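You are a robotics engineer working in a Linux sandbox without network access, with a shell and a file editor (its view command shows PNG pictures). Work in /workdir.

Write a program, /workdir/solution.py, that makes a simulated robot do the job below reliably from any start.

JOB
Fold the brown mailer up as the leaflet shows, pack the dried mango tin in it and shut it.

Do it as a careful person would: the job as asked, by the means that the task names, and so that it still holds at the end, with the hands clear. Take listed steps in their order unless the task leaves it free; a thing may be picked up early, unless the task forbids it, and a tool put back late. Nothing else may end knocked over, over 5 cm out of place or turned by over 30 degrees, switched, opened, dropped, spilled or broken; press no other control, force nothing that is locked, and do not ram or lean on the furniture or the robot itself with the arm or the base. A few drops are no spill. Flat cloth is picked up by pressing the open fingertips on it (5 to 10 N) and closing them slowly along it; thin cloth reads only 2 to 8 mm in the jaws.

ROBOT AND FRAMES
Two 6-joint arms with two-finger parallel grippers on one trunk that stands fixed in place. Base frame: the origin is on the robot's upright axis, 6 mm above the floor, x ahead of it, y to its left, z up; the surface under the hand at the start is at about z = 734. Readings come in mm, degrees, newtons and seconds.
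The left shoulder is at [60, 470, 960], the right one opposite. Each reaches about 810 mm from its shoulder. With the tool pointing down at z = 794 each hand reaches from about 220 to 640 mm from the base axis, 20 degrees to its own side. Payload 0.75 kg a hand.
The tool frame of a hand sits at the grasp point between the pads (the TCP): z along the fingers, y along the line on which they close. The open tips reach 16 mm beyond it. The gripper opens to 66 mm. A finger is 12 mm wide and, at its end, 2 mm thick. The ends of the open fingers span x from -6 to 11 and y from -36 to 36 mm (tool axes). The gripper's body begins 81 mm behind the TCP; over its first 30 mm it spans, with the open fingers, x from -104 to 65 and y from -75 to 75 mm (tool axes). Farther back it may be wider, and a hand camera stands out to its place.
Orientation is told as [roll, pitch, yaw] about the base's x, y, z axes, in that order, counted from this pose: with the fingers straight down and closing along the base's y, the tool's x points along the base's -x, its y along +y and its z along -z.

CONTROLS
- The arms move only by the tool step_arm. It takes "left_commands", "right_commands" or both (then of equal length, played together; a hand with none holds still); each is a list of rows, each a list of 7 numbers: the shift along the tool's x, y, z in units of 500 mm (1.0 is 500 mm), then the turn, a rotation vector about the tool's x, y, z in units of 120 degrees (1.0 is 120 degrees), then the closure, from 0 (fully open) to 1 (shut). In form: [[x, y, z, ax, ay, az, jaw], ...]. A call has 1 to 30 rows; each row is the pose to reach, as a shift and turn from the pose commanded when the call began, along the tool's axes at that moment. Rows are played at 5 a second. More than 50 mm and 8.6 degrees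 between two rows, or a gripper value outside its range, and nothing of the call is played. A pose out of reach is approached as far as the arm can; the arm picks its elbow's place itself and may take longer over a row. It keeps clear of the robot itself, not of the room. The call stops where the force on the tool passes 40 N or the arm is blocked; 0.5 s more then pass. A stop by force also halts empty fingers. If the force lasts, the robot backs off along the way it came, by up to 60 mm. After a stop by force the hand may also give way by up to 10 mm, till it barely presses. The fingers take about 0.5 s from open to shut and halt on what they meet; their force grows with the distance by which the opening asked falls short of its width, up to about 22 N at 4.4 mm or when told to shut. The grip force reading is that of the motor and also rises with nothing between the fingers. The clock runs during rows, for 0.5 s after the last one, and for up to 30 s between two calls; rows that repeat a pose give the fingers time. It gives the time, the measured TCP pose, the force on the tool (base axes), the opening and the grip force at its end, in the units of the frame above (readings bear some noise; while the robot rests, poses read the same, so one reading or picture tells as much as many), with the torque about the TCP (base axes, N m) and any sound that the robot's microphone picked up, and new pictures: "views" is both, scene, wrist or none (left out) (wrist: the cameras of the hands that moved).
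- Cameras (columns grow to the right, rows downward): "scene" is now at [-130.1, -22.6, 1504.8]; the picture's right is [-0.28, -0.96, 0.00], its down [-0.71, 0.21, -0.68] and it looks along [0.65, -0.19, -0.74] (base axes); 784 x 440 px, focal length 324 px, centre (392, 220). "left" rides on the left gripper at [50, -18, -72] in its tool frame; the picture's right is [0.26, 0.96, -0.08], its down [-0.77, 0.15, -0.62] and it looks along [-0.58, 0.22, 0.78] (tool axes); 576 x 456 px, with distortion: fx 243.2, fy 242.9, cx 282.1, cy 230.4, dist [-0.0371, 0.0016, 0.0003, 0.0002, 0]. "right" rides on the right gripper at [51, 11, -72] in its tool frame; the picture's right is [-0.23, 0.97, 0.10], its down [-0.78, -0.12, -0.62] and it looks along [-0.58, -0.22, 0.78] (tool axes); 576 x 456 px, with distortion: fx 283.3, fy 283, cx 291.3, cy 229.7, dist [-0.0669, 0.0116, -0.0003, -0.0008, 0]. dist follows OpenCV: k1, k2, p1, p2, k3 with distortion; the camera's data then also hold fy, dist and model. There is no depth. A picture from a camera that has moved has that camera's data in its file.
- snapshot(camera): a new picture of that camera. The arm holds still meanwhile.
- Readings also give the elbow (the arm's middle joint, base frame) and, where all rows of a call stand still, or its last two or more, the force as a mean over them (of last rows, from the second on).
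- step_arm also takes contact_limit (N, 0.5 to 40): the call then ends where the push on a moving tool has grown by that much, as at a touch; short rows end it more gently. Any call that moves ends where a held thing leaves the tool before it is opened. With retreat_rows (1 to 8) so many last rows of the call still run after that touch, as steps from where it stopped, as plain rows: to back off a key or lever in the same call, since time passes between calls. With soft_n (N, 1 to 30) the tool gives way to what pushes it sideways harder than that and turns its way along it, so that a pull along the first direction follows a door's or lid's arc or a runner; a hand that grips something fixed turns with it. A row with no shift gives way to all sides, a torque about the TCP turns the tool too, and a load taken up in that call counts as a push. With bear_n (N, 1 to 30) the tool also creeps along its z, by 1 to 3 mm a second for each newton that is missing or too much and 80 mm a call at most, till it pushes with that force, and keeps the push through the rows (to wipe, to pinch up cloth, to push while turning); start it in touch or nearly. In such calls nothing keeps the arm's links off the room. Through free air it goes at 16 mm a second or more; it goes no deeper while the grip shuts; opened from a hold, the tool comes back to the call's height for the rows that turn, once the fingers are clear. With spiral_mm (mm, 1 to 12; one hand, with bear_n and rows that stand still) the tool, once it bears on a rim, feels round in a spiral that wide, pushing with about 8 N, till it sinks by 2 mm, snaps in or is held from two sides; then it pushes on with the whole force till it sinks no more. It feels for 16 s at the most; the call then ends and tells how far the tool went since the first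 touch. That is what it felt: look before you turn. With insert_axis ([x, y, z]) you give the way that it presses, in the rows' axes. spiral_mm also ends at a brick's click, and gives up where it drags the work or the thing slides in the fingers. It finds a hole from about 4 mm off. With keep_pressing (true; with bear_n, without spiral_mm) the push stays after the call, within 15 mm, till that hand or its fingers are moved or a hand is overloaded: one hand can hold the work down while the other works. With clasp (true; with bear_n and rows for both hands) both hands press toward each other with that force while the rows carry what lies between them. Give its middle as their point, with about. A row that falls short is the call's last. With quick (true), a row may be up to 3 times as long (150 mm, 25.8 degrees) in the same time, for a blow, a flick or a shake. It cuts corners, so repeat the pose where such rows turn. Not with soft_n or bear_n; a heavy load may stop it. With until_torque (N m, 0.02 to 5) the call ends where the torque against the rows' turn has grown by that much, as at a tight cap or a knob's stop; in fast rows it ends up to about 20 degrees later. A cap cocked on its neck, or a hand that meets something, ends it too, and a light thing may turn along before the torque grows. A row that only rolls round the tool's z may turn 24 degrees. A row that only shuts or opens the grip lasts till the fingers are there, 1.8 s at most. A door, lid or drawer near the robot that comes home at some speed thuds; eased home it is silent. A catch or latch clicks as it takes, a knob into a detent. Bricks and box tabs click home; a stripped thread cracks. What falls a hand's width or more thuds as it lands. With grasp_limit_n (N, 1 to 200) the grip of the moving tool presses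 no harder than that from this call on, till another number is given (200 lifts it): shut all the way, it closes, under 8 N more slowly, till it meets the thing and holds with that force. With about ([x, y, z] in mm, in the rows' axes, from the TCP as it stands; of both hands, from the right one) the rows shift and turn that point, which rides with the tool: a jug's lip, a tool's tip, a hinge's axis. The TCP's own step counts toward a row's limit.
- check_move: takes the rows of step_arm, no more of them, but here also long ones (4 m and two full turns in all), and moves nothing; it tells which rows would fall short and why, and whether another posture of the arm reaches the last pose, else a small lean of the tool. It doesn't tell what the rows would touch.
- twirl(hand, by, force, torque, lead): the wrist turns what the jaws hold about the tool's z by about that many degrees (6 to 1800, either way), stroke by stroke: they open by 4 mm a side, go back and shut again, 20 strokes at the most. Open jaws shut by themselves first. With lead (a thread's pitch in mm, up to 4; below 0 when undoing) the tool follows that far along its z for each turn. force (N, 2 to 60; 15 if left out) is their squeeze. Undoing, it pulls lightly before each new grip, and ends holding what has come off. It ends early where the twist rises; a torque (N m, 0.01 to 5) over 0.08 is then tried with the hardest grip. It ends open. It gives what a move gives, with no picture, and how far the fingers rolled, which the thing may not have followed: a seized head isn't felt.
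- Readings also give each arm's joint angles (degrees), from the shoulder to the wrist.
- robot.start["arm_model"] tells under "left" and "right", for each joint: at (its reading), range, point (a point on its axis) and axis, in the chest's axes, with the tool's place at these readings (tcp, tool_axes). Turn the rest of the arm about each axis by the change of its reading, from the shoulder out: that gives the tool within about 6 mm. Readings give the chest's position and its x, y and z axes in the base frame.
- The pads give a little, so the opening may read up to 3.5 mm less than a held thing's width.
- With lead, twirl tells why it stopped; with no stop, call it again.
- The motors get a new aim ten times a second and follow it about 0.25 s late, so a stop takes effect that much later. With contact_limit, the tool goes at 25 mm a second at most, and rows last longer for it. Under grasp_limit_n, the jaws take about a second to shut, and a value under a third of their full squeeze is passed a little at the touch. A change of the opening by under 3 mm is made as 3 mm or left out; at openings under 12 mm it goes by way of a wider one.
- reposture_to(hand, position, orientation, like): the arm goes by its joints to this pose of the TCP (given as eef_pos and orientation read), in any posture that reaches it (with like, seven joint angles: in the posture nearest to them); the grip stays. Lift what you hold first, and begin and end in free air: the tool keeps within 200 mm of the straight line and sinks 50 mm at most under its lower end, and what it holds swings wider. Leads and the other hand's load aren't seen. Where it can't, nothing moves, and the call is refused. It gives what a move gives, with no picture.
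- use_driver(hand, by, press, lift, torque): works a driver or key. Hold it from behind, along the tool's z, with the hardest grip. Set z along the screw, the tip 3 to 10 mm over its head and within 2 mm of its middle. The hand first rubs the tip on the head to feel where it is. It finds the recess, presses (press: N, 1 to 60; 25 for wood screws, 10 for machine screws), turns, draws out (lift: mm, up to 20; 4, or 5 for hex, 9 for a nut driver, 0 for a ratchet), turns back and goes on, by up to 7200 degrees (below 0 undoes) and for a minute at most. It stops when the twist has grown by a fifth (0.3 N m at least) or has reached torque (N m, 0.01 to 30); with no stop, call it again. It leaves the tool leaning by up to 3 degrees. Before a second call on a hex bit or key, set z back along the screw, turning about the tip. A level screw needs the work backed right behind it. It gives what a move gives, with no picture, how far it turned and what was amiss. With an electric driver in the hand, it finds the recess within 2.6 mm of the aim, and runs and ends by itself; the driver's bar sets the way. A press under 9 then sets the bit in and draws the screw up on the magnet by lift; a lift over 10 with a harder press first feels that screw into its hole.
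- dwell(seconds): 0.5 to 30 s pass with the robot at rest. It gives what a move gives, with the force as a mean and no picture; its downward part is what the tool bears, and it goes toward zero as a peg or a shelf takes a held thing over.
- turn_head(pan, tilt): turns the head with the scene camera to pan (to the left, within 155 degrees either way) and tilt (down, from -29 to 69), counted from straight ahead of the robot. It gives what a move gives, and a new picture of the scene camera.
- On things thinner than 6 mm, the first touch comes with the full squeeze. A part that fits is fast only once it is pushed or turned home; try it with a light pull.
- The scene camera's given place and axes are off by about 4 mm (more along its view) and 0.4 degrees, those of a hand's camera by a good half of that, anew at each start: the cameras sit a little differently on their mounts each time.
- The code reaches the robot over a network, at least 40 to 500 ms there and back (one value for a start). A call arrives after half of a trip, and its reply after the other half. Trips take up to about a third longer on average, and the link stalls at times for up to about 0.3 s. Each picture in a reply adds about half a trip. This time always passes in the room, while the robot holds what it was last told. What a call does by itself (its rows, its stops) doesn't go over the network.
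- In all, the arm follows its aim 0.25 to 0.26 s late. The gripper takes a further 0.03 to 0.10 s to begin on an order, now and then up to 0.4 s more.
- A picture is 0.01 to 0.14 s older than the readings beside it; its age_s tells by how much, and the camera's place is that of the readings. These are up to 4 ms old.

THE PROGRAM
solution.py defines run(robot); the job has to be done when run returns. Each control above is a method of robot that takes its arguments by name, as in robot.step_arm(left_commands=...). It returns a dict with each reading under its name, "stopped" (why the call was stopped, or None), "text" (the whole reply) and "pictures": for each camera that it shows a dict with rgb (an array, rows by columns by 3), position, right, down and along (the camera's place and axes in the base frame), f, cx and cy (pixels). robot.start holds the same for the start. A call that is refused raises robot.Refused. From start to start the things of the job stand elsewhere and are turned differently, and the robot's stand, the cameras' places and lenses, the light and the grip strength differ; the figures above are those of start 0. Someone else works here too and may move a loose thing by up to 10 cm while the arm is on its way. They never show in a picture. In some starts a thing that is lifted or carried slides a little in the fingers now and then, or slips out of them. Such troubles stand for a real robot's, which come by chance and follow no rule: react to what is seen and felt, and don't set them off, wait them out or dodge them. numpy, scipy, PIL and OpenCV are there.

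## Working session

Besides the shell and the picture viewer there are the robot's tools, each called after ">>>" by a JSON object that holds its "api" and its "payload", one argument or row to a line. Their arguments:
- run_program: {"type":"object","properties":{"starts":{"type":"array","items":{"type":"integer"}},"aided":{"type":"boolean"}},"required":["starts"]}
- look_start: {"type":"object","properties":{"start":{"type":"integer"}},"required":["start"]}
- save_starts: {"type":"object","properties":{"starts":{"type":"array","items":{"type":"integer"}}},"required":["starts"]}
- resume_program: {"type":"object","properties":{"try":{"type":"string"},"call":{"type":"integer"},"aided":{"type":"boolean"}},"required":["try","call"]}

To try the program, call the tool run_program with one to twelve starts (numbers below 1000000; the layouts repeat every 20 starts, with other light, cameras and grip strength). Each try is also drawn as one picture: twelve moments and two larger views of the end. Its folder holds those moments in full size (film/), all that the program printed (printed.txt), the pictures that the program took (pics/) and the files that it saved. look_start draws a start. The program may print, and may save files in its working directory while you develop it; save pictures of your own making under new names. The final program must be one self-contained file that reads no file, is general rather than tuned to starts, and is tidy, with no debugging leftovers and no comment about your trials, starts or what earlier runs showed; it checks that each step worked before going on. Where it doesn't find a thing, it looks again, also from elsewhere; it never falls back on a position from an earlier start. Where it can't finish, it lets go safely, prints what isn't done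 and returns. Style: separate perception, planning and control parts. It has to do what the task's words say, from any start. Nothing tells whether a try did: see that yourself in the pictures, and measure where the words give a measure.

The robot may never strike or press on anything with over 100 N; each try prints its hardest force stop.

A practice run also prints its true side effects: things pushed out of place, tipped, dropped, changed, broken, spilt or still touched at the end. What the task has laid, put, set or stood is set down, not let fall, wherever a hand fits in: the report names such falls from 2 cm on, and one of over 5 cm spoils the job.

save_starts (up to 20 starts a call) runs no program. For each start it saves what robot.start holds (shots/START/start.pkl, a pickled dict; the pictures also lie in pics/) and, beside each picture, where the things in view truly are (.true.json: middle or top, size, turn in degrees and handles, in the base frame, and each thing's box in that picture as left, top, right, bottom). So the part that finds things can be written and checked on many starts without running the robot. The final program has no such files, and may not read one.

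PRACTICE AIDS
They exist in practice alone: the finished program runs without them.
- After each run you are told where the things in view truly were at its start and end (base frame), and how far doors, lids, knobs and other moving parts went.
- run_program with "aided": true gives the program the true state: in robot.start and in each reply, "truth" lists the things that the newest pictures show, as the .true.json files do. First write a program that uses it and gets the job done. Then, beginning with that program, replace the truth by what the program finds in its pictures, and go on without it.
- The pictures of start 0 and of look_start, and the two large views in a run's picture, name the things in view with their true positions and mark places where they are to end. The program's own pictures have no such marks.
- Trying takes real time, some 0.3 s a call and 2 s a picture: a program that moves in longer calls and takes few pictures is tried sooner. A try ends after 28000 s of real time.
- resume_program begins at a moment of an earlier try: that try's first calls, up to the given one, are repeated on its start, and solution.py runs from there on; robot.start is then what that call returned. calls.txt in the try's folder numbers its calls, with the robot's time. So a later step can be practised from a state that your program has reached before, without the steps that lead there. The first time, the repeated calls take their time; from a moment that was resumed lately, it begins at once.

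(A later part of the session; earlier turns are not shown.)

>>> {"api": "run_program", "payload": {
  "starts": [150,151,152,153,154,155,156,137,158,159,160,161],
  "aided": true
}}

```text
start 150: the program ran to its end; ended at 758 s after 251 calls; force stops 0; side effects: none; picture: runs/122_start150/film.png
truly, at the start (base frame, mm): brown mailer middle [342.0, 121.0, 737.0], turned -132.0 degrees; dried mango tin middle [503.0, -149.0, 752.0], turned -138.0 degrees; brown mailer inside top [345.0, 118.0, 738.0], turned -132.0 degrees; brown mailer left outer wall middle [420.0, 208.0, 737.0], turned to -0.0 degrees (shut 90.0, open 0.0); brown mailer left front ear middle [356.0, 259.0, 737.0], turned to -0.0 degrees (shut 90.0, open 0.0); brown mailer right lid wing middle [399.0, -63.0, 737.0], turned to 0.0 degrees (shut 90.0, open 0.0); brown mailer left wall top middle [440.0, 230.0, 737.0], turned to 0.0 degrees (shut 90.0, open 0.0); brown mailer right back ear middle [327.0, -17.0, 737.0], turned to 0.0 degrees (shut 90.0, open 0.0); brown mailer front wall middle [280.0, 176.0, 737.0], turned to 0.0 degrees (shut 90.0, open 0.0); brown mailer left inner wall middle [460.0, 252.0, 737.0], turned to 0.0 degrees (shut 90.0, open 0.0); brown mailer left back ear middle [477.0, 149.0, 737.0], turned to 0.0 degrees (shut 90.0, open 0.0); brown mailer back wall middle [403.0, 65.0, 737.0], turned to -0.0 degrees (shut 90.0, open 0.0); brown mailer right inner wall middle [223.0, -11.0, 737.0], turned to 0.0 degrees (shut 90.0, open 0.0); brown mailer right wall top middle [243.0, 11.0, 737.0], turned to 0.0 degrees (shut 90.0, open 0.0); brown mailer right outer wall middle [263.0, 33.0, 737.0], turned to -0.0 degrees (shut 90.0, open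 0.0); brown mailer lid middle [464.0, 11.0, 737.0], turned to -0.0 degrees (shut 90.0, open 0.0)
truly, at the end (base frame, mm): brown mailer left wall top middle [417.0, 99.0, 790.0], turned to 91.6 degrees (shut 90.0, open 0.0); brown mailer left outer wall middle [417.0, 102.0, 764.0], turned to 89.5 degrees (shut 90.0, open 0.0); brown mailer right wall top middle [427.0, -76.0, 790.0], turned to 92.9 degrees (shut 90.0, open 0.0); brown mailer left inner wall middle [417.0, 95.0, 764.0], turned to 87.6 degrees (shut 90.0, open 0.0); brown mailer left lid wing middle [417.0, 91.0, 768.0], turned to 88.8 degrees (shut 90.0, open 0.0); brown mailer right outer wall middle [427.0, -80.0, 764.0], turned to 89.5 degrees (shut 90.0, open 0.0); brown mailer right inner wall middle [427.0, -73.0, 764.0], turned to 86.3 degrees (shut 90.0, open 0.0); brown mailer right lid wing middle [426.0, -69.0, 768.0], turned to 88.9 degrees (shut 90.0, open 0.0); brown mailer front wall middle [365.0, 8.0, 763.0], turned to 89.0 degrees (shut 90.0, open 0.0); brown mailer lid middle [422.0, 11.0, 788.0], turned to 91.0 degrees (shut 90.0, open 0.0); brown mailer tuck flap middle [368.0, 8.0, 762.0], turned to 88.5 degrees (shut 90.0, open 0.0)
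truly, parts that move: brown mailer left outer wall turns from 90 (shut) to 0 (open) degrees: -0 at the start, -0 to 90.5 on the way, 89.5 at the end; brown mailer left front ear turns from 90 (shut) to 0 (open) degrees: -0 at the start, -26 to 172 on the way, 89.5 at the end; brown mailer right lid wing turns from 90 (shut) to 0 (open) degrees: 0 at the start, 0 to 172 on the way, 88.9 at the end; brown mailer left wall top turns from 90 (shut) to 0 (open) degrees: 0 at the start, 0 to 94.1 on the way, 91.6 at the end; brown mailer right back ear turns from 90 (shut) to 0 (open) degrees: 0 at the start, -15.8 to 167.8 on the way, 89.5 at the end; brown mailer front wall turns from 90 (shut) to 0 (open) degrees: 0 at the start, 0 to 148.2 on the way, 89 at the end; brown mailer left inner wall turns from 90 (shut) to 0 (open) degrees: 0 at the start, 0 to 107.1 on the way, 87.6 at the end; brown mailer left back ear turns from 90 (shut) to 0 (open) degrees: 0 at the start, -15.8 to 167.5 on the way, 89.5 at the end

start 151: the program ran to its end; ended at 963 s after 287 calls; force stops 0; side effects: none; picture: runs/122_start151/film.png
truly, at the start (base frame, mm): brown mailer middle [382.0, 106.0, 733.0], turned -70.0 degrees; dried mango tin middle [350.0, -115.0, 748.0], turned 145.0 degrees; brown mailer inside top [386.0, 108.0, 734.0], turned -70.0 degrees; brown mailer left back ear middle [420.0, 240.0, 733.0], turned to 0.0 degrees (shut 90.0, open 0.0); brown mailer left outer wall middle [341.0, 216.0, 733.0], turned to -0.0 degrees (shut 90.0, open 0.0); brown mailer left wall top middle [331.0, 244.0, 733.0], turned to 0.0 degrees (shut 90.0, open 0.0); brown mailer left lid wing middle [503.0, 256.0, 733.0], turned to 0.0 degrees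 (shut 90.0, open 0.0); brown mailer left inner wall middle [320.0, 272.0, 733.0], turned to 0.0 degrees (shut 90.0, open 0.0); brown mailer back wall middle [460.0, 135.0, 733.0], turned to -0.0 degrees (shut 90.0, open 0.0); brown mailer lid middle [536.0, 163.0, 733.0], turned to -0.0 degrees (shut 90.0, open 0.0); brown mailer left front ear middle [266.0, 183.0, 733.0], turned to -0.0 degrees (shut 90.0, open 0.0); brown mailer front wall middle [304.0, 77.0, 733.0], turned to 0.0 degrees (shut 90.0, open 0.0); brown mailer tuck flap middle [609.0, 190.0, 733.0], turned to -0.0 degrees (shut 90.0, open 0.0); brown mailer right back ear middle [498.0, 29.0, 733.0], turned to 0.0 degrees (shut 90.0, open 0.0); brown mailer right lid wing middle [572.0, 71.0, 733.0], turned to 0.0 degrees (shut 90.0, open 0.0); brown mailer right outer wall middle [423.0, -4.0, 733.0], turned to -0.0 degrees (shut 90.0, open 0.0)
truly, at the end (base frame, mm): brown mailer left wall top middle [389.0, 88.0, 786.0], turned to 91.6 degrees (shut 90.0, open 0.0); brown mailer right wall top middle [382.0, -87.0, 786.0], turned to 92.7 degrees (shut 90.0, open 0.0); brown mailer left outer wall middle [389.0, 92.0, 760.0], turned to 89.5 degrees (shut 90.0, open 0.0); brown mailer left inner wall middle [389.0, 84.0, 760.0], turned to 87.6 degrees (shut 90.0, open 0.0); brown mailer left lid wing middle [388.0, 80.0, 764.0], turned to 88.8 degrees (shut 90.0, open 0.0); brown mailer right outer wall middle [381.0, -90.0, 760.0], turned to 89.5 degrees (shut 90.0, open 0.0); brown mailer right inner wall middle [382.0, -83.0, 759.0], turned to 86.5 degrees (shut 90.0, open 0.0); brown mailer right lid wing middle [382.0, -79.0, 764.0], turned to 88.8 degrees (shut 90.0, open 0.0); brown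 mailer front wall middle [328.0, 3.0, 759.0], turned to 89.0 degrees (shut 90.0, open 0.0); brown mailer tuck flap middle [331.0, 3.0, 758.0], turned to 88.5 degrees (shut 90.0, open 0.0); brown mailer lid middle [385.0, 1.0, 783.0], turned to 91.0 degrees (shut 90.0, open 0.0)
truly, parts that move: brown mailer left back ear turns from 90 (shut) to 0 (open) degrees: 0 at the start, -27.7 to 169.7 on the way, 89.5 at the end; brown mailer left outer wall turns from 90 (shut) to 0 (open) degrees: -0 at the start, -0 to 90.5 on the way, 89.5 at the end; brown mailer left wall top turns from 90 (shut) to 0 (open) degrees: 0 at the start, 0 to 94.1 on the way, 91.6 at the end; brown mailer left lid wing turns from 90 (shut) to 0 (open) degrees: 0 at the start, -1 to 164 on the way, 88.8 at the end; brown mailer left inner wall turns from 90 (shut) to 0 (open) degrees: 0 at the start, 0 to 108.2 on the way, 87.6 at the end; brown mailer back wall turns from 90 (shut) to 0 (open) degrees: -0 at the start, -0 to 148.6 on the way, 91.4 at the end; brown mailer lid turns from 90 (shut) to 0 (open) degrees: -0 at the start, -35.9 to 91 on the way, 91 at the end; brown mailer left front ear turns from 90 (shut) to 0 (open) degrees: -0 at the start, -28.2 to 171 on the way, 89.5 at the end

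start 152: the program ran to its end; ended at 818 s after 265 calls; force stops 0; side effects: none; picture: runs/122_start152/film.png
truly, at the start (base frame, mm): brown mailer middle [441.0, 385.0, 735.0], turned 156.0 degrees; dried mango tin middle [364.0, -64.0, 751.0], turned 153.0 degrees; brown mailer inside top [439.0, 382.0, 737.0], turned 156.0 degrees; brown mailer tuck flap middle [340.0, 165.0, 735.0], turned to -0.0 degrees (shut 90.0, open 0.0); brown mailer lid middle [372.0, 236.0, 735.0], turned to -0.0 degrees (shut 90.0, open 0.0); brown mailer right back ear middle [305.0, 357.0, 735.0], turned to 0.0 degrees (shut 90.0, open 0.0); brown mailer right lid wing middle [282.0, 275.0, 735.0], turned to 0.0 degrees (shut 90.0, open 0.0); brown mailer left lid wing middle [462.0, 194.0, 735.0], turned to 0.0 degrees (shut 90.0, open 0.0); brown mailer right wall top middle [306.0, 446.0, 735.0], turned to 0.0 degrees (shut 90.0, open 0.0); brown mailer right outer wall middle [334.0, 434.0, 735.0], turned to -0.0 degrees (shut 90.0, open 0.0); brown mailer right inner wall middle [280.0, 459.0, 735.0], turned to 0.0 degrees (shut 90.0, open 0.0); brown mailer back wall middle [406.0, 310.0, 735.0], turned to -0.0 degrees (shut 90.0, open 0.0); brown mailer right front ear middle [372.0, 506.0, 735.0], turned to -0.0 degrees (shut 90.0, open 0.0); brown mailer front wall middle [475.0, 461.0, 735.0], turned to 0.0 degrees (shut 90.0, open 0.0); brown mailer left back ear middle [509.0, 265.0, 735.0], turned to 0.0 degrees (shut 90.0, open 0.0); brown mailer left outer wall middle [547.0, 337.0, 735.0], turned to -0.0 degrees (shut 90.0, open 0.0)
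truly, at the end (base frame, mm): brown mailer left wall top middle [394.0, 91.0, 788.0], turned to 91.8 degrees (shut 90.0, open 0.0); brown mailer right wall top middle [400.0, -84.0, 788.0], turned to 92.8 degrees (shut 90.0, open 0.0); brown mailer left outer wall middle [394.0, 95.0, 762.0], turned to 89.5 degrees (shut 90.0, open 0.0); brown mailer left inner wall middle [394.0, 88.0, 762.0], turned to 87.5 degrees (shut 90.0, open 0.0); brown mailer left lid wing middle [395.0, 84.0, 767.0], turned to 88.8 degrees (shut 90.0, open 0.0); brown mailer right outer wall middle [400.0, -87.0, 762.0], turned to 89.5 degrees (shut 90.0, open 0.0); brown mailer right inner wall middle [400.0, -80.0, 762.0], turned to 86.4 degrees (shut 90.0, open 0.0); brown mailer right lid wing middle [400.0, -76.0, 767.0], turned to 88.8 degrees (shut 90.0, open 0.0); oregano jar middle [310.0, -731.0, 768.0], turned -92.0 degrees; brown mailer lid middle [398.0, 4.0, 786.0], turned to 91.5 degrees (shut 90.0, open 0.0); brown mailer front wall middle [340.0, 2.0, 761.0], turned to 89.3 degrees (shut 90.0, open 0.0); brown mailer tuck flap middle [344.0, 2.0, 760.0], turned to 88.0 degrees (shut 90.0, open 0.0)
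truly, parts that move: brown mailer tuck flap turns from 90 (shut) to 0 (open) degrees: -0 at the start, -0 to 129.6 on the way, 88 at the end; brown mailer lid turns from 90 (shut) to 0 (open) degrees: -0 at the start, -30.1 to 91.5 on the way, 91.5 at the end; brown mailer right back ear turns from 90 (shut) to 0 (open) degrees: 0 at the start, -18.5 to 164.5 on the way, 89.5 at the end; brown mailer right lid wing turns from 90 (shut) to 0 (open) degrees: 0 at the start, 0 to 169.3 on the way, 88.8 at the end; brown mailer left lid wing turns from 90 (shut) to 0 (open) degrees: 0 at the start, -1.5 to 171.3 on the way, 88.8 at the end; brown mailer right wall top turns from 90 (shut) to 0 (open) degrees: 0 at the start, 0 to 94.1 on the way, 92.8 at the end; brown mailer right outer wall turns from 90 (shut) to 0 (open) degrees: -0 at the start, -0 to 90.5 on the way, 89.5 at the end; brown mailer right inner wall turns from 90 (shut) to 0 (open) degrees: 0 at the start, 0 to 109.5 on the way, 86.4 at the end

start 153: the program ran to its end; ended at 816 s after 279 calls; force stops 2, the hardest at 46 N; side effects: none; picture: runs/122_start153/film.png
truly, at the start (base frame, mm): brown mailer middle [352.0, 132.0, 749.0], turned -65.0 degrees; dried mango tin middle [464.0, -266.0, 764.0], turned 21.0 degrees; brown mailer inside top [356.0, 134.0, 750.0], turned -65.0 degrees; brown mailer right front ear middle [325.0, -4.0, 749.0], turned to -0.0 degrees (shut 90.0, open 0.0); brown mailer left back ear middle [379.0, 269.0, 749.0], turned to 0.0 degrees (shut 90.0, open 0.0); brown mailer left outer wall middle [302.0, 239.0, 749.0], turned to -0.0 degrees (shut 90.0, open 0.0); brown mailer back wall middle [427.0, 168.0, 749.0], turned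 to -0.0 degrees (shut 90.0, open 0.0); brown mailer left wall top middle [290.0, 266.0, 749.0], turned to 0.0 degrees (shut 90.0, open 0.0); brown mailer left inner wall middle [277.0, 293.0, 749.0], turned to 0.0 degrees (shut 90.0, open 0.0); brown mailer right wall top middle [414.0, -1.0, 749.0], turned to 0.0 degrees (shut 90.0, open 0.0); brown mailer right inner wall middle [427.0, -28.0, 749.0], turned to 0.0 degrees (shut 90.0, open 0.0); brown mailer right outer wall middle [402.0, 26.0, 749.0], turned to -0.0 degrees (shut 90.0, open 0.0); brown mailer left lid wing middle [460.0, 292.0, 749.0], turned to 0.0 degrees (shut 90.0, open 0.0); brown mailer left front ear middle [231.0, 199.0, 749.0], turned to -0.0 degrees (shut 90.0, open 0.0); brown mailer front wall middle [277.0, 97.0, 749.0], turned to 0.0 degrees (shut 90.0, open 0.0); brown mailer lid middle [501.0, 202.0, 749.0], turned to -0.0 degrees (shut 90.0, open 0.0)
truly, at the end (base frame, mm): brown mailer left wall top middle [432.0, 96.0, 802.0], turned to 91.6 degrees (shut 90.0, open 0.0); brown mailer left outer wall middle [432.0, 99.0, 776.0], turned to 89.5 degrees (shut 90.0, open 0.0); brown mailer right wall top middle [442.0, -79.0, 802.0], turned to 92.7 degrees (shut 90.0, open 0.0); brown mailer left inner wall middle [432.0, 92.0, 776.0], turned to 87.6 degrees (shut 90.0, open 0.0); brown mailer left lid wing middle [433.0, 88.0, 780.0], turned to 88.8 degrees (shut 90.0, open 0.0); brown mailer right outer wall middle [442.0, -83.0, 776.0], turned to 89.5 degrees (shut 90.0, open 0.0); brown mailer right inner wall middle [441.0, -76.0, 776.0], turned to 86.5 degrees (shut 90.0, open 0.0); brown mailer right lid wing middle [441.0, -72.0, 780.0], turned to 88.8 degrees (shut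 90.0, open 0.0); brown mailer front wall middle [380.0, 5.0, 775.0], turned to 89.0 degrees (shut 90.0, open 0.0); brown mailer lid middle [437.0, 8.0, 800.0], turned to 91.0 degrees (shut 90.0, open 0.0)
truly, parts that move: brown mailer right front ear turns from 90 (shut) to 0 (open) degrees: -0 at the start, -31.4 to 169.8 on the way, 89.5 at the end; brown mailer left back ear turns from 90 (shut) to 0 (open) degrees: 0 at the start, -14.5 to 166.6 on the way, 89.5 at the end; brown mailer left outer wall turns from 90 (shut) to 0 (open) degrees: -0 at the start, -0 to 90.5 on the way, 89.5 at the end; brown mailer back wall turns from 90 (shut) to 0 (open) degrees: -0 at the start, -0 to 143.3 on the way, 91.4 at the end; brown mailer left wall top turns from 90 (shut) to 0 (open) degrees: 0 at the start, 0 to 94 on the way, 91.6 at the end; brown mailer left inner wall turns from 90 (shut) to 0 (open) degrees: 0 at the start, 0 to 107.1 on the way, 87.6 at the end; brown mailer right wall top turns from 90 (shut) to 0 (open) degrees: 0 at the start, 0 to 94 on the way, 92.7 at the end; brown mailer right inner wall turns from 90 (shut) to 0 (open) degrees: 0 at the start, 0 to 108.8 on the way, 86.5 at the end

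start 154: the program ran to its end; ended at 823 s after 274 calls; force stops 1, the hardest at 56 N; side effects: none; picture: runs/122_start154/film.png
truly, at the start (base frame, mm): brown mailer middle [317.0, 125.0, 748.0], turned -65.0 degrees; dried mango tin middle [522.0, -57.0, 763.0], turned 14.0 degrees; brown mailer inside top [320.0, 127.0, 749.0], turned -65.0 degrees; brown mailer left back ear middle [344.0, 261.0, 748.0], turned to 0.0 degrees (shut 90.0, open 0.0); brown mailer left outer wall middle [268.0, 232.0, 748.0], turned to -0.0 degrees (shut 90.0, open 0.0); brown mailer left wall top middle [255.0, 259.0, 748.0], turned to 0.0 degrees (shut 90.0, open 0.0); brown mailer left inner wall middle [243.0, 286.0, 748.0], turned to 0.0 degrees (shut 90.0, open 0.0); brown mailer left lid wing middle [426.0, 284.0, 748.0], turned to 0.0 degrees (shut 90.0, open 0.0); brown mailer back wall middle [392.0, 160.0, 748.0], turned to -0.0 degrees (shut 90.0, open 0.0); brown mailer lid middle [466.0, 193.0, 748.0], turned to -0.0 degrees (shut 90.0, open 0.0); brown mailer right front ear middle [289.0, -11.0, 748.0], turned to -0.0 degrees (shut 90.0, open 0.0); brown mailer front wall middle [241.0, 91.0, 748.0], turned to 0.0 degrees (shut 90.0, open 0.0); brown mailer right wall top middle [378.0, -9.0, 748.0], turned to 0.0 degrees (shut 90.0, open 0.0); brown mailer right inner wall middle [390.0, -36.0, 748.0], turned to 0.0 degrees (shut 90.0, open 0.0); brown mailer right outer wall middle [365.0, 18.0, 748.0], turned to -0.0 degrees (shut 90.0, open 0.0); brown mailer tuck flap middle [537.0, 226.0, 748.0], turned to -0.0 degrees (shut 90.0, open 0.0)
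truly, at the end (base frame, mm): brown mailer left wall top middle [383.0, 93.0, 801.0], turned to 91.8 degrees (shut 90.0, open 0.0); brown mailer left outer wall middle [382.0, 96.0, 775.0], turned to 89.5 degrees (shut 90.0, open 0.0); brown mailer left inner wall middle [383.0, 89.0, 775.0], turned to 87.4 degrees (shut 90.0, open 0.0); brown mailer left lid wing middle [384.0, 85.0, 779.0], turned to 88.8 degrees (shut 90.0, open 0.0); brown mailer right wall top middle [419.0, -79.0, 801.0], turned to 92.8 degrees (shut 90.0, open 0.0); brown mailer right outer wall middle [420.0, -82.0, 775.0], turned to 89.5 degrees (shut 90.0, open 0.0); brown mailer right lid wing middle [418.0, -71.0, 779.0], turned to 89.1 degrees (shut 90.0, open 0.0); brown mailer right inner wall middle [418.0, -75.0, 775.0], turned to 86.4 degrees (shut 90.0, open 0.0); brown mailer front wall middle [345.0, -5.0, 774.0], turned to 89.0 degrees (shut 90.0, open 0.0); brown mailer lid middle [401.0, 7.0, 799.0], turned to 91.0 degrees (shut 90.0, open 0.0)
truly, parts that move: brown mailer left back ear turns from 90 (shut) to 0 (open) degrees: 0 at the start, -20.3 to 164.9 on the way, 89.5 at the end; brown mailer left outer wall turns from 90 (shut) to 0 (open) degrees: -0 at the start, -0 to 90.4 on the way, 89.5 at the end; brown mailer left wall top turns from 90 (shut) to 0 (open) degrees: 0 at the start, 0 to 96.2 on the way, 91.8 at the end; brown mailer left inner wall turns from 90 (shut) to 0 (open) degrees: 0 at the start, 0 to 108.3 on the way, 87.4 at the end; brown mailer left lid wing turns from 90 (shut) to 0 (open) degrees: 0 at the start, -0.2 to 165.7 on the way, 88.8 at the end; brown mailer back wall turns from 90 (shut) to 0 (open) degrees: -0 at the start, -0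 to 145.7 on the way, 91.4 at the end; brown mailer lid turns from 90 (shut) to 0 (open) degrees: -0 at the start, -30.9 to 91 on the way, 91 at the end; brown mailer right front ear turns from 90 (shut) to 0 (open) degrees: -0 at the start, -30.5 to 169.3 on the way, 89.5 at the end

start 155: the program ran to its end; ended at 814 s after 264 calls; force stops 0; side effects: none; picture: runs/122_start155/film.png
truly, at the start (base frame, mm): brown mailer middle [401.0, 119.0, 744.0], turned -13.0 degrees; dried mango tin middle [452.0, -95.0, 760.0], turned -85.0 degrees; brown mailer inside top [402.0, 123.0, 746.0], turned -13.0 degrees; brown mailer front wall middle [382.0, 38.0, 744.0], turned to 0.0 degrees (shut 90.0, open 0.0); brown mailer left front ear middle [273.0, 65.0, 744.0], turned to -0.0 degrees (shut 90.0, open 0.0); brown mailer right front ear middle [491.0, 13.0, 744.0], turned to -0.0 degrees (shut 90.0, open 0.0); brown mailer left back ear middle [311.0, 224.0, 744.0], turned to 0.0 degrees (shut 90.0, open 0.0); brown mailer back wall middle [420.0, 200.0, 744.0], turned to -0.0 degrees (shut 90.0, open 0.0); brown mailer left lid wing middle [343.0, 303.0, 744.0], turned to 0.0 degrees (shut 90.0, open 0.0); brown mailer left outer wall middle [287.0, 146.0, 744.0], turned to -0.0 degrees (shut 90.0, open 0.0); brown mailer lid middle [439.0, 279.0, 744.0], turned to -0.0 degrees (shut 90.0, open 0.0); brown mailer left wall top middle [258.0, 153.0, 744.0], turned to 0.0 degrees (shut 90.0, open 0.0); brown mailer right outer wall middle [515.0, 92.0, 744.0], turned to -0.0 degrees (shut 90.0, open 0.0); brown mailer left inner wall middle [229.0, 159.0, 744.0], turned to 0.0 degrees (shut 90.0, open 0.0); brown mailer right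 wall top middle [544.0, 85.0, 744.0], turned to 0.0 degrees (shut 90.0, open 0.0); brown mailer tuck flap middle [457.0, 354.0, 744.0], turned to -0.0 degrees (shut 90.0, open 0.0)
truly, at the end (base frame, mm): brown mailer left wall top middle [407.0, 92.0, 797.0], turned to 91.7 degrees (shut 90.0, open 0.0); brown mailer right wall top middle [407.0, -84.0, 797.0], turned to 92.7 degrees (shut 90.0, open 0.0); brown mailer left outer wall middle [407.0, 95.0, 771.0], turned to 89.5 degrees (shut 90.0, open 0.0); brown mailer left inner wall middle [407.0, 88.0, 771.0], turned to 87.5 degrees (shut 90.0, open 0.0); brown mailer right outer wall middle [407.0, -87.0, 771.0], turned to 89.5 degrees (shut 90.0, open 0.0); brown mailer left lid wing middle [407.0, 84.0, 776.0], turned to 88.8 degrees (shut 90.0, open 0.0); brown mailer right inner wall middle [407.0, -80.0, 771.0], turned to 86.5 degrees (shut 90.0, open 0.0); brown mailer right lid wing middle [407.0, -76.0, 776.0], turned to 88.8 degrees (shut 90.0, open 0.0); brown mailer front wall middle [350.0, 4.0, 771.0], turned to 89.1 degrees (shut 90.0, open 0.0); brown mailer tuck flap middle [353.0, 4.0, 770.0], turned to 88.5 degrees (shut 90.0, open 0.0); brown mailer lid middle [407.0, 4.0, 795.0], turned to 91.0 degrees (shut 90.0, open 0.0)
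truly, parts that move: brown mailer front wall turns from 90 (shut) to 0 (open) degrees: 0 at the start, 0 to 151.4 on the way, 89.1 at the end; brown mailer left front ear turns from 90 (shut) to 0 (open) degrees: -0 at the start, -37 to 172 on the way, 89.5 at the end; brown mailer right front ear turns from 90 (shut) to 0 (open) degrees: -0 at the start, -37 to 167.9 on the way, 89.5 at the end; brown mailer left back ear turns from 90 (shut) to 0 (open) degrees: 0 at the start, -25.5 to 167.3 on the way, 89.5 at the end; brown mailer back wall turns from 90 (shut) to 0 (open) degrees: -0 at the start, -0.4 to 147.6 on the way, 91.4 at the end; brown mailer left lid wing turns from 90 (shut) to 0 (open) degrees: 0 at the start, -1 to 164.7 on the way, 88.8 at the end; brown mailer left outer wall turns from 90 (shut) to 0 (open) degrees: -0 at the start, -0 to 90.5 on the way, 89.5 at the end; brown mailer lid turns from 90 (shut) to 0 (open) degrees: -0 at the start, -35.6 to 91 on the way, 91 at the end

start 156: the program ran to its end; ended at 868 s after 249 calls; force stops 0; side effects: none; picture: runs/122_start156/film.png
truly, at the start (base frame, mm): brown mailer middle [302.0, 57.0, 747.0], turned -64.0 degrees; dried mango tin middle [521.0, -90.0, 762.0], turned -39.0 degrees; brown mailer inside top [306.0, 58.0, 748.0], turned -64.0 degrees; brown mailer left lid wing middle [409.0, 217.0, 747.0], turned to 0.0 degrees (shut 90.0, open 0.0); brown mailer left back ear middle [327.0, 193.0, 747.0], turned to 0.0 degrees (shut 90.0, open 0.0); brown mailer right front ear middle [277.0, -80.0, 747.0], turned to -0.0 degrees (shut 90.0, open 0.0); brown mailer right inner wall middle [379.0, -103.0, 747.0], turned to 0.0 degrees (shut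 90.0, open 0.0); brown mailer right wall top middle [366.0, -76.0, 747.0], turned to 0.0 degrees (shut 90.0, open 0.0); brown mailer lid middle [450.0, 128.0, 747.0], turned to -0.0 degrees (shut 90.0, open 0.0); brown mailer right outer wall middle [353.0, -49.0, 747.0], turned to -0.0 degrees (shut 90.0, open 0.0); brown mailer tuck flap middle [520.0, 162.0, 747.0], turned to -0.0 degrees (shut 90.0, open 0.0); brown mailer back wall middle [377.0, 93.0, 747.0], turned to -0.0 degrees (shut 90.0, open 0.0); brown mailer left wall top middle [238.0, 189.0, 747.0], turned to 0.0 degrees (shut 90.0, open 0.0); brown mailer left outer wall middle [251.0, 162.0, 747.0], turned to -0.0 degrees (shut 90.0, open 0.0); brown mailer left inner wall middle [226.0, 216.0, 747.0], turned to 0.0 degrees (shut 90.0, open 0.0); brown mailer right back ear middle [425.0, -9.0, 747.0], turned to 0.0 degrees (shut 90.0, open 0.0)
truly, at the end (base frame, mm): brown mailer right wall top middle [393.0, -91.0, 800.0], turned to 92.8 degrees (shut 90.0, open 0.0); brown mailer left wall top middle [391.0, 84.0, 800.0], turned to 91.4 degrees (shut 90.0, open 0.0); brown mailer right outer wall middle [393.0, -94.0, 774.0], turned to 89.5 degrees (shut 90.0, open 0.0); brown mailer left outer wall middle [391.0, 88.0, 774.0], turned to 89.5 degrees (shut 90.0, open 0.0); brown mailer right inner wall middle [393.0, -87.0, 774.0], turned to 86.5 degrees (shut 90.0, open 0.0); brown mailer right lid wing middle [393.0, -83.0, 778.0], turned to 88.8 degrees (shut 90.0, open 0.0); brown mailer left inner wall middle [391.0, 81.0, 774.0], turned to 87.8 degrees (shut 90.0, open 0.0); brown mailer left lid wing middle [392.0, 77.0, 778.0], turned to 88.8 degrees (shut 90.0, open 0.0); brown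 mailer front wall middle [335.0, -4.0, 773.0], turned to 89.2 degrees (shut 90.0, open 0.0); brown mailer tuck flap middle [338.0, -4.0, 772.0], turned to 88.3 degrees (shut 90.0, open 0.0); brown mailer lid middle [393.0, -3.0, 798.0], turned to 91.2 degrees (shut 90.0, open 0.0)
truly, parts that move: brown mailer left lid wing turns from 90 (shut) to 0 (open) degrees: 0 at the start, -1 to 163.6 on the way, 88.8 at the end; brown mailer left back ear turns from 90 (shut) to 0 (open) degrees: 0 at the start, -26.2 to 168.5 on the way, 89.5 at the end; brown mailer right front ear turns from 90 (shut) to 0 (open) degrees: -0 at the start, -28.4 to 170.3 on the way, 89.5 at the end; brown mailer right inner wall turns from 90 (shut) to 0 (open) degrees: 0 at the start, 0 to 108.6 on the way, 86.5 at the end; brown mailer right wall top turns from 90 (shut) to 0 (open) degrees: 0 at the start, 0 to 94.1 on the way, 92.8 at the end; brown mailer lid turns from 90 (shut) to 0 (open) degrees: -0 at the start, -35.7 to 91.2 on the way, 91.2 at the end; brown mailer right outer wall turns from 90 (shut) to 0 (open) degrees: -0 at the start, -0 to 90.5 on the way, 89.5 at the end; brown mailer tuck flap turns from 90 (shut) to 0 (open) degrees: -0 at the start, -0 to 134 on the way, 88.3 at the end

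start 137: the program ran to its end; ended at 943 s after 292 calls; force stops 0; side effects: none; picture: runs/122_start137/film.png
truly, at the start (base frame, mm): brown mailer middle [270.0, 326.0, 747.0], turned -120.0 degrees; dried mango tin middle [241.0, -68.0, 763.0], turned -34.0 degrees; brown mailer inside top [273.0, 324.0, 749.0], turned -120.0 degrees; brown mailer left front ear middle [255.0, 464.0, 747.0], turned to -0.0 degrees (shut 90.0, open 0.0); brown mailer front wall middle [198.0, 367.0, 747.0], turned to 0.0 degrees (shut 90.0, open 0.0); brown mailer left outer wall middle [328.0, 428.0, 747.0], turned to -0.0 degrees (shut 90.0, open 0.0); brown mailer left wall top middle [343.0, 454.0, 747.0], turned to 0.0 degrees (shut 90.0, open 0.0); brown mailer left inner wall middle [358.0, 479.0, 747.0], turned to 0.0 degrees (shut 90.0, open 0.0); brown mailer left back ear middle [396.0, 382.0, 747.0], turned to 0.0 degrees (shut 90.0, open 0.0); brown mailer back wall middle [342.0, 284.0, 747.0], turned to -0.0 degrees (shut 90.0, open 0.0); brown mailer right outer wall middle [211.0, 224.0, 747.0], turned to -0.0 degrees (shut 90.0, open 0.0); oregano jar middle [160.0, -742.0, 780.0], turned -96.0 degrees; brown mailer right inner wall middle [181.0, 173.0, 747.0], turned to 0.0 degrees (shut 90.0, open 0.0); brown mailer right back ear middle [284.0, 188.0, 747.0], turned to 0.0 degrees (shut 90.0, open 0.0); brown mailer left lid wing middle [462.0, 328.0, 747.0], turned to 0.0 degrees (shut 90.0, open 0.0); brown mailer lid middle [412.0, 244.0, 747.0], turned to -0.0 degrees (shut 90.0, open 0.0)
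truly, at the end (base frame, mm): brown mailer left wall top middle [387.0, 92.0, 800.0], turned to 91.8 degrees (shut 90.0, open 0.0); brown mailer right wall top middle [396.0, -83.0, 800.0], turned to 92.9 degrees (shut 90.0, open 0.0); brown mailer left outer wall middle [387.0, 96.0, 774.0], turned to 89.5 degrees (shut 90.0, open 0.0); brown mailer left inner wall middle [387.0, 89.0, 774.0], turned to 87.4 degrees (shut 90.0, open 0.0); brown mailer left lid wing middle [388.0, 85.0, 779.0], turned to 88.8 degrees (shut 90.0, open 0.0); brown mailer right outer wall middle [396.0, -86.0, 774.0], turned to 89.5 degrees (shut 90.0, open 0.0); brown mailer right inner wall middle [395.0, -79.0, 774.0], turned to 86.4 degrees (shut 90.0, open 0.0); brown mailer right lid wing middle [395.0, -75.0, 779.0], turned to 88.8 degrees (shut 90.0, open 0.0); brown mailer lid middle [392.0, 5.0, 798.0], turned to 91.1 degrees (shut 90.0, open 0.0); brown mailer front wall middle [335.0, 2.0, 773.0], turned to 89.1 degrees (shut 90.0, open 0.0); brown mailer tuck flap middle [338.0, 2.0, 772.0], turned to 88.4 degrees (shut 90.0, open 0.0)
truly, parts that move: brown mailer left front ear turns from 90 (shut) to 0 (open) degrees: -0 at the start, -26 to 172 on the way, 89.5 at the end; brown mailer front wall turns from 90 (shut) to 0 (open) degrees: 0 at the start, 0 to 148.3 on the way, 89.1 at the end; brown mailer left outer wall turns from 90 (shut) to 0 (open) degrees: -0 at the start, -0 to 90.5 on the way, 89.5 at the end; brown mailer left wall top turns from 90 (shut) to 0 (open) degrees: 0 at the start, 0 to 94.1 on the way, 91.8 at the end; brown mailer left inner wall turns from 90 (shut) to 0 (open) degrees: 0 at the start, 0 to 107.2 on the way, 87.4 at the end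; brown mailer left back ear turns from 90 (shut) to 0 (open) degrees: 0 at the start, -17.5 to 165.2 on the way, 89.5 at the end; brown mailer back wall turns from 90 (shut) to 0 (open) degrees: -0 at the start, -0.5 to 144.8 on the way, 91.3 at the end; brown mailer right outer wall turns from 90 (shut) to 0 (open) degrees: -0 at the start, -0 to 90.5 on the way, 89.5 at the end

start 158: the program ran to its end; ended at 821 s after 264 calls; force stops 0; side effects: none; picture: runs/122_start158/film.png
truly, at the start (base frame, mm): brown mailer middle [350.0, 138.0, 742.0], turned 52.0 degrees; dried mango tin middle [417.0, -92.0, 758.0], turned 171.0 degrees; brown mailer inside top [346.0, 140.0, 744.0], turned 52.0 degrees; brown mailer left front ear middle [345.0, -1.0, 742.0], turned to -0.0 degrees (shut 90.0, open 0.0); brown mailer left outer wall middle [278.0, 45.0, 742.0], turned to -0.0 degrees (shut 90.0, open 0.0); brown mailer left wall top middle [259.0, 22.0, 742.0], turned to 0.0 degrees (shut 90.0, open 0.0); brown mailer left inner wall middle [241.0, -2.0, 742.0], turned to 0.0 degrees (shut 90.0, open 0.0); brown mailer front wall middle [415.0, 87.0, 742.0], turned to 0.0 degrees (shut 90.0, open 0.0); brown mailer right outer wall middle [422.0, 231.0, 742.0], turned to -0.0 degrees (shut 90.0, open 0.0); brown mailer right back ear middle [354.0, 277.0, 742.0], turned to 0.0 degrees (shut 90.0, open 0.0); brown mailer back wall middle [284.0, 189.0, 742.0], turned to -0.0 degrees (shut 90.0, open 0.0); brown mailer right wall top middle [440.0, 254.0, 742.0], turned to 0.0 degrees (shut 90.0, open 0.0); brown mailer right inner wall middle [458.0, 278.0, 742.0], turned to 0.0 degrees (shut 90.0, open 0.0); brown mailer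 right front ear middle [483.0, 177.0, 742.0], turned to -0.0 degrees (shut 90.0, open 0.0); brown mailer left back ear middle [216.0, 100.0, 742.0], turned to 0.0 degrees (shut 90.0, open 0.0); brown mailer right lid wing middle [279.0, 318.0, 742.0], turned to 0.0 degrees (shut 90.0, open 0.0)
truly, at the end (base frame, mm): brown mailer left wall top middle [361.0, 97.0, 795.0], turned to 91.9 degrees (shut 90.0, open 0.0); brown mailer left outer wall middle [360.0, 101.0, 769.0], turned to 89.5 degrees (shut 90.0, open 0.0); brown mailer right wall top middle [367.0, -78.0, 795.0], turned to 92.7 degrees (shut 90.0, open 0.0); brown mailer left inner wall middle [361.0, 94.0, 769.0], turned to 87.3 degrees (shut 90.0, open 0.0); brown mailer left lid wing middle [361.0, 90.0, 774.0], turned to 88.8 degrees (shut 90.0, open 0.0); brown mailer right outer wall middle [368.0, -81.0, 769.0], turned to 89.5 degrees (shut 90.0, open 0.0); brown mailer right inner wall middle [367.0, -74.0, 769.0], turned to 86.5 degrees (shut 90.0, open 0.0); brown mailer right lid wing middle [367.0, -70.0, 774.0], turned to 88.8 degrees (shut 90.0, open 0.0); brown mailer lid middle [364.0, 10.0, 793.0], turned to 91.1 degrees (shut 90.0, open 0.0); brown mailer front wall middle [307.0, 8.0, 768.0], turned to 89.1 degrees (shut 90.0, open 0.0); brown mailer tuck flap middle [310.0, 8.0, 767.0], turned to 88.4 degrees (shut 90.0, open 0.0); brown mailer back wall middle [420.0, 12.0, 769.0], turned to 91.3 degrees (shut 90.0, open 0.0)
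truly, parts that move: brown mailer left front ear turns from 90 (shut) to 0 (open) degrees: -0 at the start, -29.2 to 168.7 on the way, 89.5 at the end; brown mailer left outer wall turns from 90 (shut) to 0 (open) degrees: -0 at the start, -0 to 90.5 on the way, 89.5 at the end; brown mailer left wall top turns from 90 (shut) to 0 (open) degrees: 0 at the start, 0 to 94.1 on the way, 91.9 at the end; brown mailer left inner wall turns from 90 (shut) to 0 (open) degrees: 0 at the start, 0 to 107 on the way, 87.3 at the end; brown mailer front wall turns from 90 (shut) to 0 (open) degrees: 0 at the start, 0 to 149.3 on the way, 89.1 at the end; brown mailer right outer wall turns from 90 (shut) to 0 (open) degrees: -0 at the start, -0 to 90.5 on the way, 89.5 at the end; brown mailer right back ear turns from 90 (shut) to 0 (open) degrees: 0 at the start, -21.6 to 165.3 on the way, 89.5 at the end; brown mailer back wall turns from 90 (shut) to 0 (open) degrees: -0 at the start, -0 to 146.2 on the way, 91.3 at the end

start 159: the program ran to its end; ended at 895 s after 289 calls; force stops 1, the hardest at 40 N; side effects: none; picture: runs/122_start159/film.png
truly, at the start (base frame, mm): brown mailer middle [380.0, 24.0, 746.0], turned -120.0 degrees; dried mango tin middle [444.0, -235.0, 761.0], turned 61.0 degrees; brown mailer inside top [384.0, 22.0, 747.0], turned -120.0 degrees; brown mailer right inner wall middle [292.0, -130.0, 746.0], turned to 0.0 degrees (shut 90.0, open 0.0); brown mailer right wall top middle [307.0, -104.0, 746.0], turned to 0.0 degrees (shut 90.0, open 0.0); brown mailer right outer wall middle [322.0, -78.0, 746.0], turned to -0.0 degrees (shut 90.0, open 0.0); brown mailer right back ear middle [395.0, -114.0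, 746.0], turned to 0.0 degrees (shut 90.0, open 0.0); brown mailer right front ear middle [254.0, -33.0, 746.0], turned to -0.0 degrees (shut 90.0, open 0.0); brown mailer right lid wing middle [475.0, -145.0, 746.0], turned to 0.0 degrees (shut 90.0, open 0.0); brown mailer front wall middle [309.0, 65.0, 746.0], turned to -0.0 degrees (shut 90.0, open 0.0); brown mailer back wall middle [453.0, -18.0, 746.0], turned to -0.0 degrees (shut 90.0, open 0.0); brown mailer left front ear middle [366.0, 162.0, 746.0], turned to -0.0 degrees (shut 90.0, open 0.0); brown mailer lid middle [523.0, -58.0, 746.0], turned to -0.0 degrees (shut 90.0, open 0.0); brown mailer left outer wall middle [439.0, 125.0, 746.0], turned to -0.0 degrees (shut 90.0, open 0.0); brown mailer left wall top middle [454.0, 151.0, 746.0], turned to 0.0 degrees (shut 90.0, open 0.0); brown mailer left inner wall middle [469.0, 177.0, 746.0], turned to 0.0 degrees (shut 90.0, open 0.0)
truly, at the end (base frame, mm): brown mailer left wall top middle [413.0, 96.0, 799.0], turned to 90.9 degrees (shut 90.0, open 0.0); brown mailer right wall top middle [414.0, -80.0, 799.0], turned to 92.7 degrees (shut 90.0, open 0.0); brown mailer left outer wall middle [413.0, 99.0, 773.0], turned to 89.5 degrees (shut 90.0, open 0.0); brown mailer left inner wall middle [413.0, 92.0, 773.0], turned to 88.4 degrees (shut 90.0, open 0.0); brown mailer left lid wing middle [413.0, 88.0, 777.0], turned to 88.8 degrees (shut 90.0, open 0.0); brown mailer right outer wall middle [414.0, -83.0, 773.0], turned to 89.5 degrees (shut 90.0, open 0.0); brown mailer right inner wall middle [414.0, -76.0, 773.0], turned to 86.5 degrees (shut 90.0, open 0.0); brown mailer right lid wing middle [413.0, -72.0, 777.0], turned to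 88.8 degrees (shut 90.0, open 0.0); brown mailer front wall middle [357.0, 8.0, 772.0], turned to 89.0 degrees (shut 90.0, open 0.0); brown mailer tuck flap middle [360.0, 8.0, 771.0], turned to 88.5 degrees (shut 90.0, open 0.0); brown mailer lid middle [414.0, 8.0, 797.0], turned to 91.0 degrees (shut 90.0, open 0.0)
truly, parts that move: brown mailer right inner wall turns from 90 (shut) to 0 (open) degrees: 0 at the start, 0 to 108.1 on the way, 86.5 at the end; brown mailer right wall top turns from 90 (shut) to 0 (open) degrees: 0 at the start, 0 to 94.1 on the way, 92.7 at the end; brown mailer right outer wall turns from 90 (shut) to 0 (open) degrees: -0 at the start, -0 to 90.5 on the way, 89.5 at the end; brown mailer right back ear turns from 90 (shut) to 0 (open) degrees: 0 at the start, -27.2 to 164.3 on the way, 89.5 at the end; brown mailer right front ear turns from 90 (shut) to 0 (open) degrees: -0 at the start, -32.8 to 172 on the way, 89.5 at the end; brown mailer right lid wing turns from 90 (shut) to 0 (open) degrees: 0 at the start, 0 to 166.8 on the way, 88.8 at the end; brown mailer front wall turns from 90 (shut) to 0 (open) degrees: -0 at the start, -0 to 150.4 on the way, 89 at the end; brown mailer back wall turns from 90 (shut) to 0 (open) degrees: -0 at the start, -0.4 to 148.4 on the way, 91.4 at the end

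start 160: the program ran to its end; ended at 876 s after 272 calls; force stops 0; side effects: none; picture: runs/122_start160/film.png
truly, at the start (base frame, mm): brown mailer middle [366.0, 130.0, 736.0], turned 48.0 degrees; dried mango tin middle [428.0, -286.0, 752.0], turned -156.0 degrees; brown mailer inside top [363.0, 133.0, 738.0], turned 48.0 degrees; brown mailer left front ear middle [351.0, -8.0, 736.0], turned to -0.0 degrees (shut 90.0, open 0.0); brown mailer back wall middle [304.0, 185.0, 736.0], turned to -0.0 degrees (shut 90.0, open 0.0); brown mailer right outer wall middle [444.0, 217.0, 736.0], turned to -0.0 degrees (shut 90.0, open 0.0); brown mailer right back ear middle [380.0, 268.0, 736.0], turned to 0.0 degrees (shut 90.0, open 0.0); brown mailer left inner wall middle [247.0, -2.0, 736.0], turned to 0.0 degrees (shut 90.0, open 0.0); brown mailer left wall top middle [267.0, 20.0, 736.0], turned to 0.0 degrees (shut 90.0, open 0.0); brown mailer right wall top middle [464.0, 240.0, 736.0], turned to 0.0 degrees (shut 90.0, open 0.0); brown mailer left outer wall middle [287.0, 42.0, 736.0], turned to -0.0 degrees (shut 90.0, open 0.0); brown mailer front wall middle [427.0, 75.0, 736.0], turned to 0.0 degrees (shut 90.0, open 0.0); brown mailer right inner wall middle [484.0, 261.0, 736.0], turned to 0.0 degrees (shut 90.0, open 0.0); brown mailer right front ear middle [501.0, 159.0, 736.0], turned to -0.0 degrees (shut 90.0, open 0.0); brown mailer lid middle [243.0, 240.0, 736.0], turned to -0.0 degrees (shut 90.0, open 0.0); brown mailer right lid wing middle [308.0, 314.0, 736.0], turned to 0.0 degrees (shut 90.0, open 0.0)
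truly, at the end (base frame, mm): brown mailer left wall top middle [404.0, 99.0, 789.0], turned to 91.4 degrees (shut 90.0, open 0.0); brown mailer left outer wall middle [404.0, 102.0, 763.0], turned to 89.5 degrees (shut 90.0, open 0.0); brown mailer right wall top middle [417.0, -76.0, 789.0], turned to 92.6 degrees (shut 90.0, open 0.0); brown mailer left inner wall middle [404.0, 95.0, 763.0], turned to 87.8 degrees (shut 90.0, open 0.0); brown mailer left lid wing middle [405.0, 91.0, 768.0], turned to 88.8 degrees (shut 90.0, open 0.0); brown mailer right outer wall middle [418.0, -80.0, 763.0], turned to 89.5 degrees (shut 90.0, open 0.0); brown mailer right inner wall middle [417.0, -73.0, 763.0], turned to 86.6 degrees (shut 90.0, open 0.0); brown mailer right lid wing middle [417.0, -69.0, 768.0], turned to 88.8 degrees (shut 90.0, open 0.0); brown mailer lid middle [411.0, 11.0, 787.0], turned to 91.0 degrees (shut 90.0, open 0.0); brown mailer front wall middle [354.0, 7.0, 762.0], turned to 89.0 degrees (shut 90.0, open 0.0); brown mailer tuck flap middle [357.0, 7.0, 761.0], turned to 88.5 degrees (shut 90.0, open 0.0)
truly, parts that move: brown mailer left front ear turns from 90 (shut) to 0 (open) degrees: -0 at the start, -30.4 to 168.8 on the way, 89.5 at the end; brown mailer back wall turns from 90 (shut) to 0 (open) degrees: -0 at the start, -0 to 146.6 on the way, 91.4 at the end; brown mailer right outer wall turns from 90 (shut) to 0 (open) degrees: -0 at the start, -0 to 90.5 on the way, 89.5 at the end; brown mailer right back ear turns from 90 (shut) to 0 (open) degrees: 0 at the start, -22.5 to 166.9 on the way, 89.5 at the end; brown mailer left inner wall turns from 90 (shut) to 0 (open) degrees: 0 at the start, 0 to 108.1 on the way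, 87.8 at the end; brown mailer left wall top turns from 90 (shut) to 0 (open) degrees: 0 at the start, 0 to 94.1 on the way, 91.4 at the end; brown mailer right wall top turns from 90 (shut) to 0 (open) degrees: 0 at the start, 0 to 94.1 on the way, 92.6 at the end; brown mailer left outer wall turns from 90 (shut) to 0 (open) degrees: -0 at the start, -0 to 90.5 on the way, 89.5 at the end

start 161: the program ran to its end; ended at 822 s after 260 calls; force stops 0; side effects: none; picture: runs/122_start161/film.png
truly, at the start (base frame, mm): brown mailer middle [432.0, 305.0, 746.0], turned 150.0 degrees; dried mango tin middle [296.0, -53.0, 762.0], turned -97.0 degrees; brown mailer inside top [430.0, 302.0, 748.0], turned 150.0 degrees; brown mailer tuck flap middle [312.0, 95.0, 746.0], turned to -0.0 degrees (shut 90.0, open 0.0); brown mailer lid middle [351.0, 162.0, 746.0], turned to -0.0 degrees (shut 90.0, open 0.0); brown mailer left lid wing middle [436.0, 112.0, 746.0], turned to 0.0 degrees (shut 90.0, open 0.0); brown mailer right lid wing middle [264.0, 210.0, 746.0], turned to 0.0 degrees (shut 90.0, open 0.0); brown mailer right outer wall middle [330.0, 363.0, 746.0], turned to -0.0 degrees (shut 90.0, open 0.0); brown mailer right back ear middle [294.0, 290.0, 746.0], turned to 0.0 degrees (shut 90.0, open 0.0); brown mailer right wall top middle [304.0, 378.0, 746.0], turned to -0.0 degrees (shut 90.0, open 0.0); brown mailer right inner wall middle [278.0, 393.0, 746.0], turned to -0.0 degrees (shut 90.0, open 0.0); brown mailer back wall middle [391.0, 233.0, 746.0], turned to -0.0 degrees (shut 90.0, open 0.0); brown mailer right front ear middle [375.0, 432.0, 746.0], turned to -0.0 degrees (shut 90.0, open 0.0); brown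 mailer left back ear middle [489.0, 179.0, 746.0], turned to 0.0 degrees (shut 90.0, open 0.0); brown mailer front wall middle [473.0, 377.0, 746.0], turned to 0.0 degrees (shut 90.0, open 0.0); brown mailer left outer wall middle [534.0, 247.0, 746.0], turned to -0.0 degrees (shut 90.0, open 0.0)
truly, at the end (base frame, mm): brown mailer right wall top middle [438.0, -93.0, 799.0], turned to 92.9 degrees (shut 90.0, open 0.0); brown mailer right outer wall middle [437.0, -96.0, 773.0], turned to 89.5 degrees (shut 90.0, open 0.0); brown mailer left wall top middle [446.0, 82.0, 799.0], turned to 91.3 degrees (shut 90.0, open 0.0); brown mailer right inner wall middle [438.0, -89.0, 773.0], turned to 86.4 degrees (shut 90.0, open 0.0); brown mailer right lid wing middle [438.0, -85.0, 778.0], turned to 88.8 degrees (shut 90.0, open 0.0); brown mailer left outer wall middle [446.0, 85.0, 773.0], turned to 89.5 degrees (shut 90.0, open 0.0); brown mailer left inner wall middle [446.0, 78.0, 773.0], turned to 87.9 degrees (shut 90.0, open 0.0); brown mailer left lid wing middle [446.0, 74.0, 778.0], turned to 89.3 degrees (shut 90.0, open 0.0); brown mailer front wall middle [385.0, -3.0, 773.0], turned to 89.0 degrees (shut 90.0, open 0.0); brown mailer tuck flap middle [388.0, -3.0, 772.0], turned to 88.5 degrees (shut 90.0, open 0.0); brown mailer lid middle [442.0, -5.0, 797.0], turned to 91.0 degrees (shut 90.0, open 0.0)
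truly, parts that move: brown mailer tuck flap turns from 90 (shut) to 0 (open) degrees: -0 at the start, -0 to 130.4 on the way, 88.5 at the end; brown mailer lid turns from 90 (shut) to 0 (open) degrees: -0 at the start, -27.6 to 91 on the way, 91 at the end; brown mailer left lid wing turns from 90 (shut) to 0 (open) degrees: 0 at the start, -2.8 to 172 on the way, 89.3 at the end; brown mailer right lid wing turns from 90 (shut) to 0 (open) degrees: 0 at the start, 0 to 169.1 on the way, 88.8 at the end; brown mailer right outer wall turns from 90 (shut) to 0 (open) degrees: -0 at the start, -0 to 90.5 on the way, 89.5 at the end; brown mailer right back ear turns from 90 (shut) to 0 (open) degrees: 0 at the start, -14.7 to 162.8 on the way, 89.5 at the end; brown mailer right wall top turns from 90 (shut) to 0 (open) degrees: -0 at the start, -0 to 94.2 on the way, 92.9 at the end; brown mailer right inner wall turns from 90 (shut) to 0 (open) degrees: -0 at the start, -0 to 108.3 on the way, 86.4 at the end
```

```bash
cd /workdir && python3 dev/brief.py 12
```

```text
== 122_start137  #44LayBlaStr*  END []
== 122_start150   END []
== 122_start151   END []
== 122_start152  #253ShuLid[WRONG tu134]  END []
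== 122_start153  #19LayBlaStr[! 24 stopped in row 22 (left hand): the force on the tool pa][FAIL move was stopped in row 22 (left hand): force on tool passed its limit at 4] #29LayBlaStr[! 34 stopped in row 13 (left hand): the force on the tool pa][FAIL move was stopped in row 13 (left hand): force on tool passed its limit at 4] #47LayBlaStr* #267ShuLid[WRONG w-79]  END []
== 122_start154  #18LayBlaStr[! 23 stopped in row 24 (left hand): the force on the tool pa][FAIL move was stopped in row 24 (left hand): force on tool passed its limit at 5]  END []
== 122_start155   END []
== 122_start156   END []
== 122_start158  #252ShuLid[WRONG tu134]  END []
== 122_start159  #41LayBlaStr* #49LayBlaStr* #58GetLidTab[! 72 stopped in row 3 (right hand): the force on the tool pa][FAIL move was stopped in row 3 (right hand): force on tool passed its limit at 4]  END []
== 122_start160  #260ShuLid[WRONG tu150]  END []
== 122_start161  #248ShuLid[WRONG tu124]  END []
```

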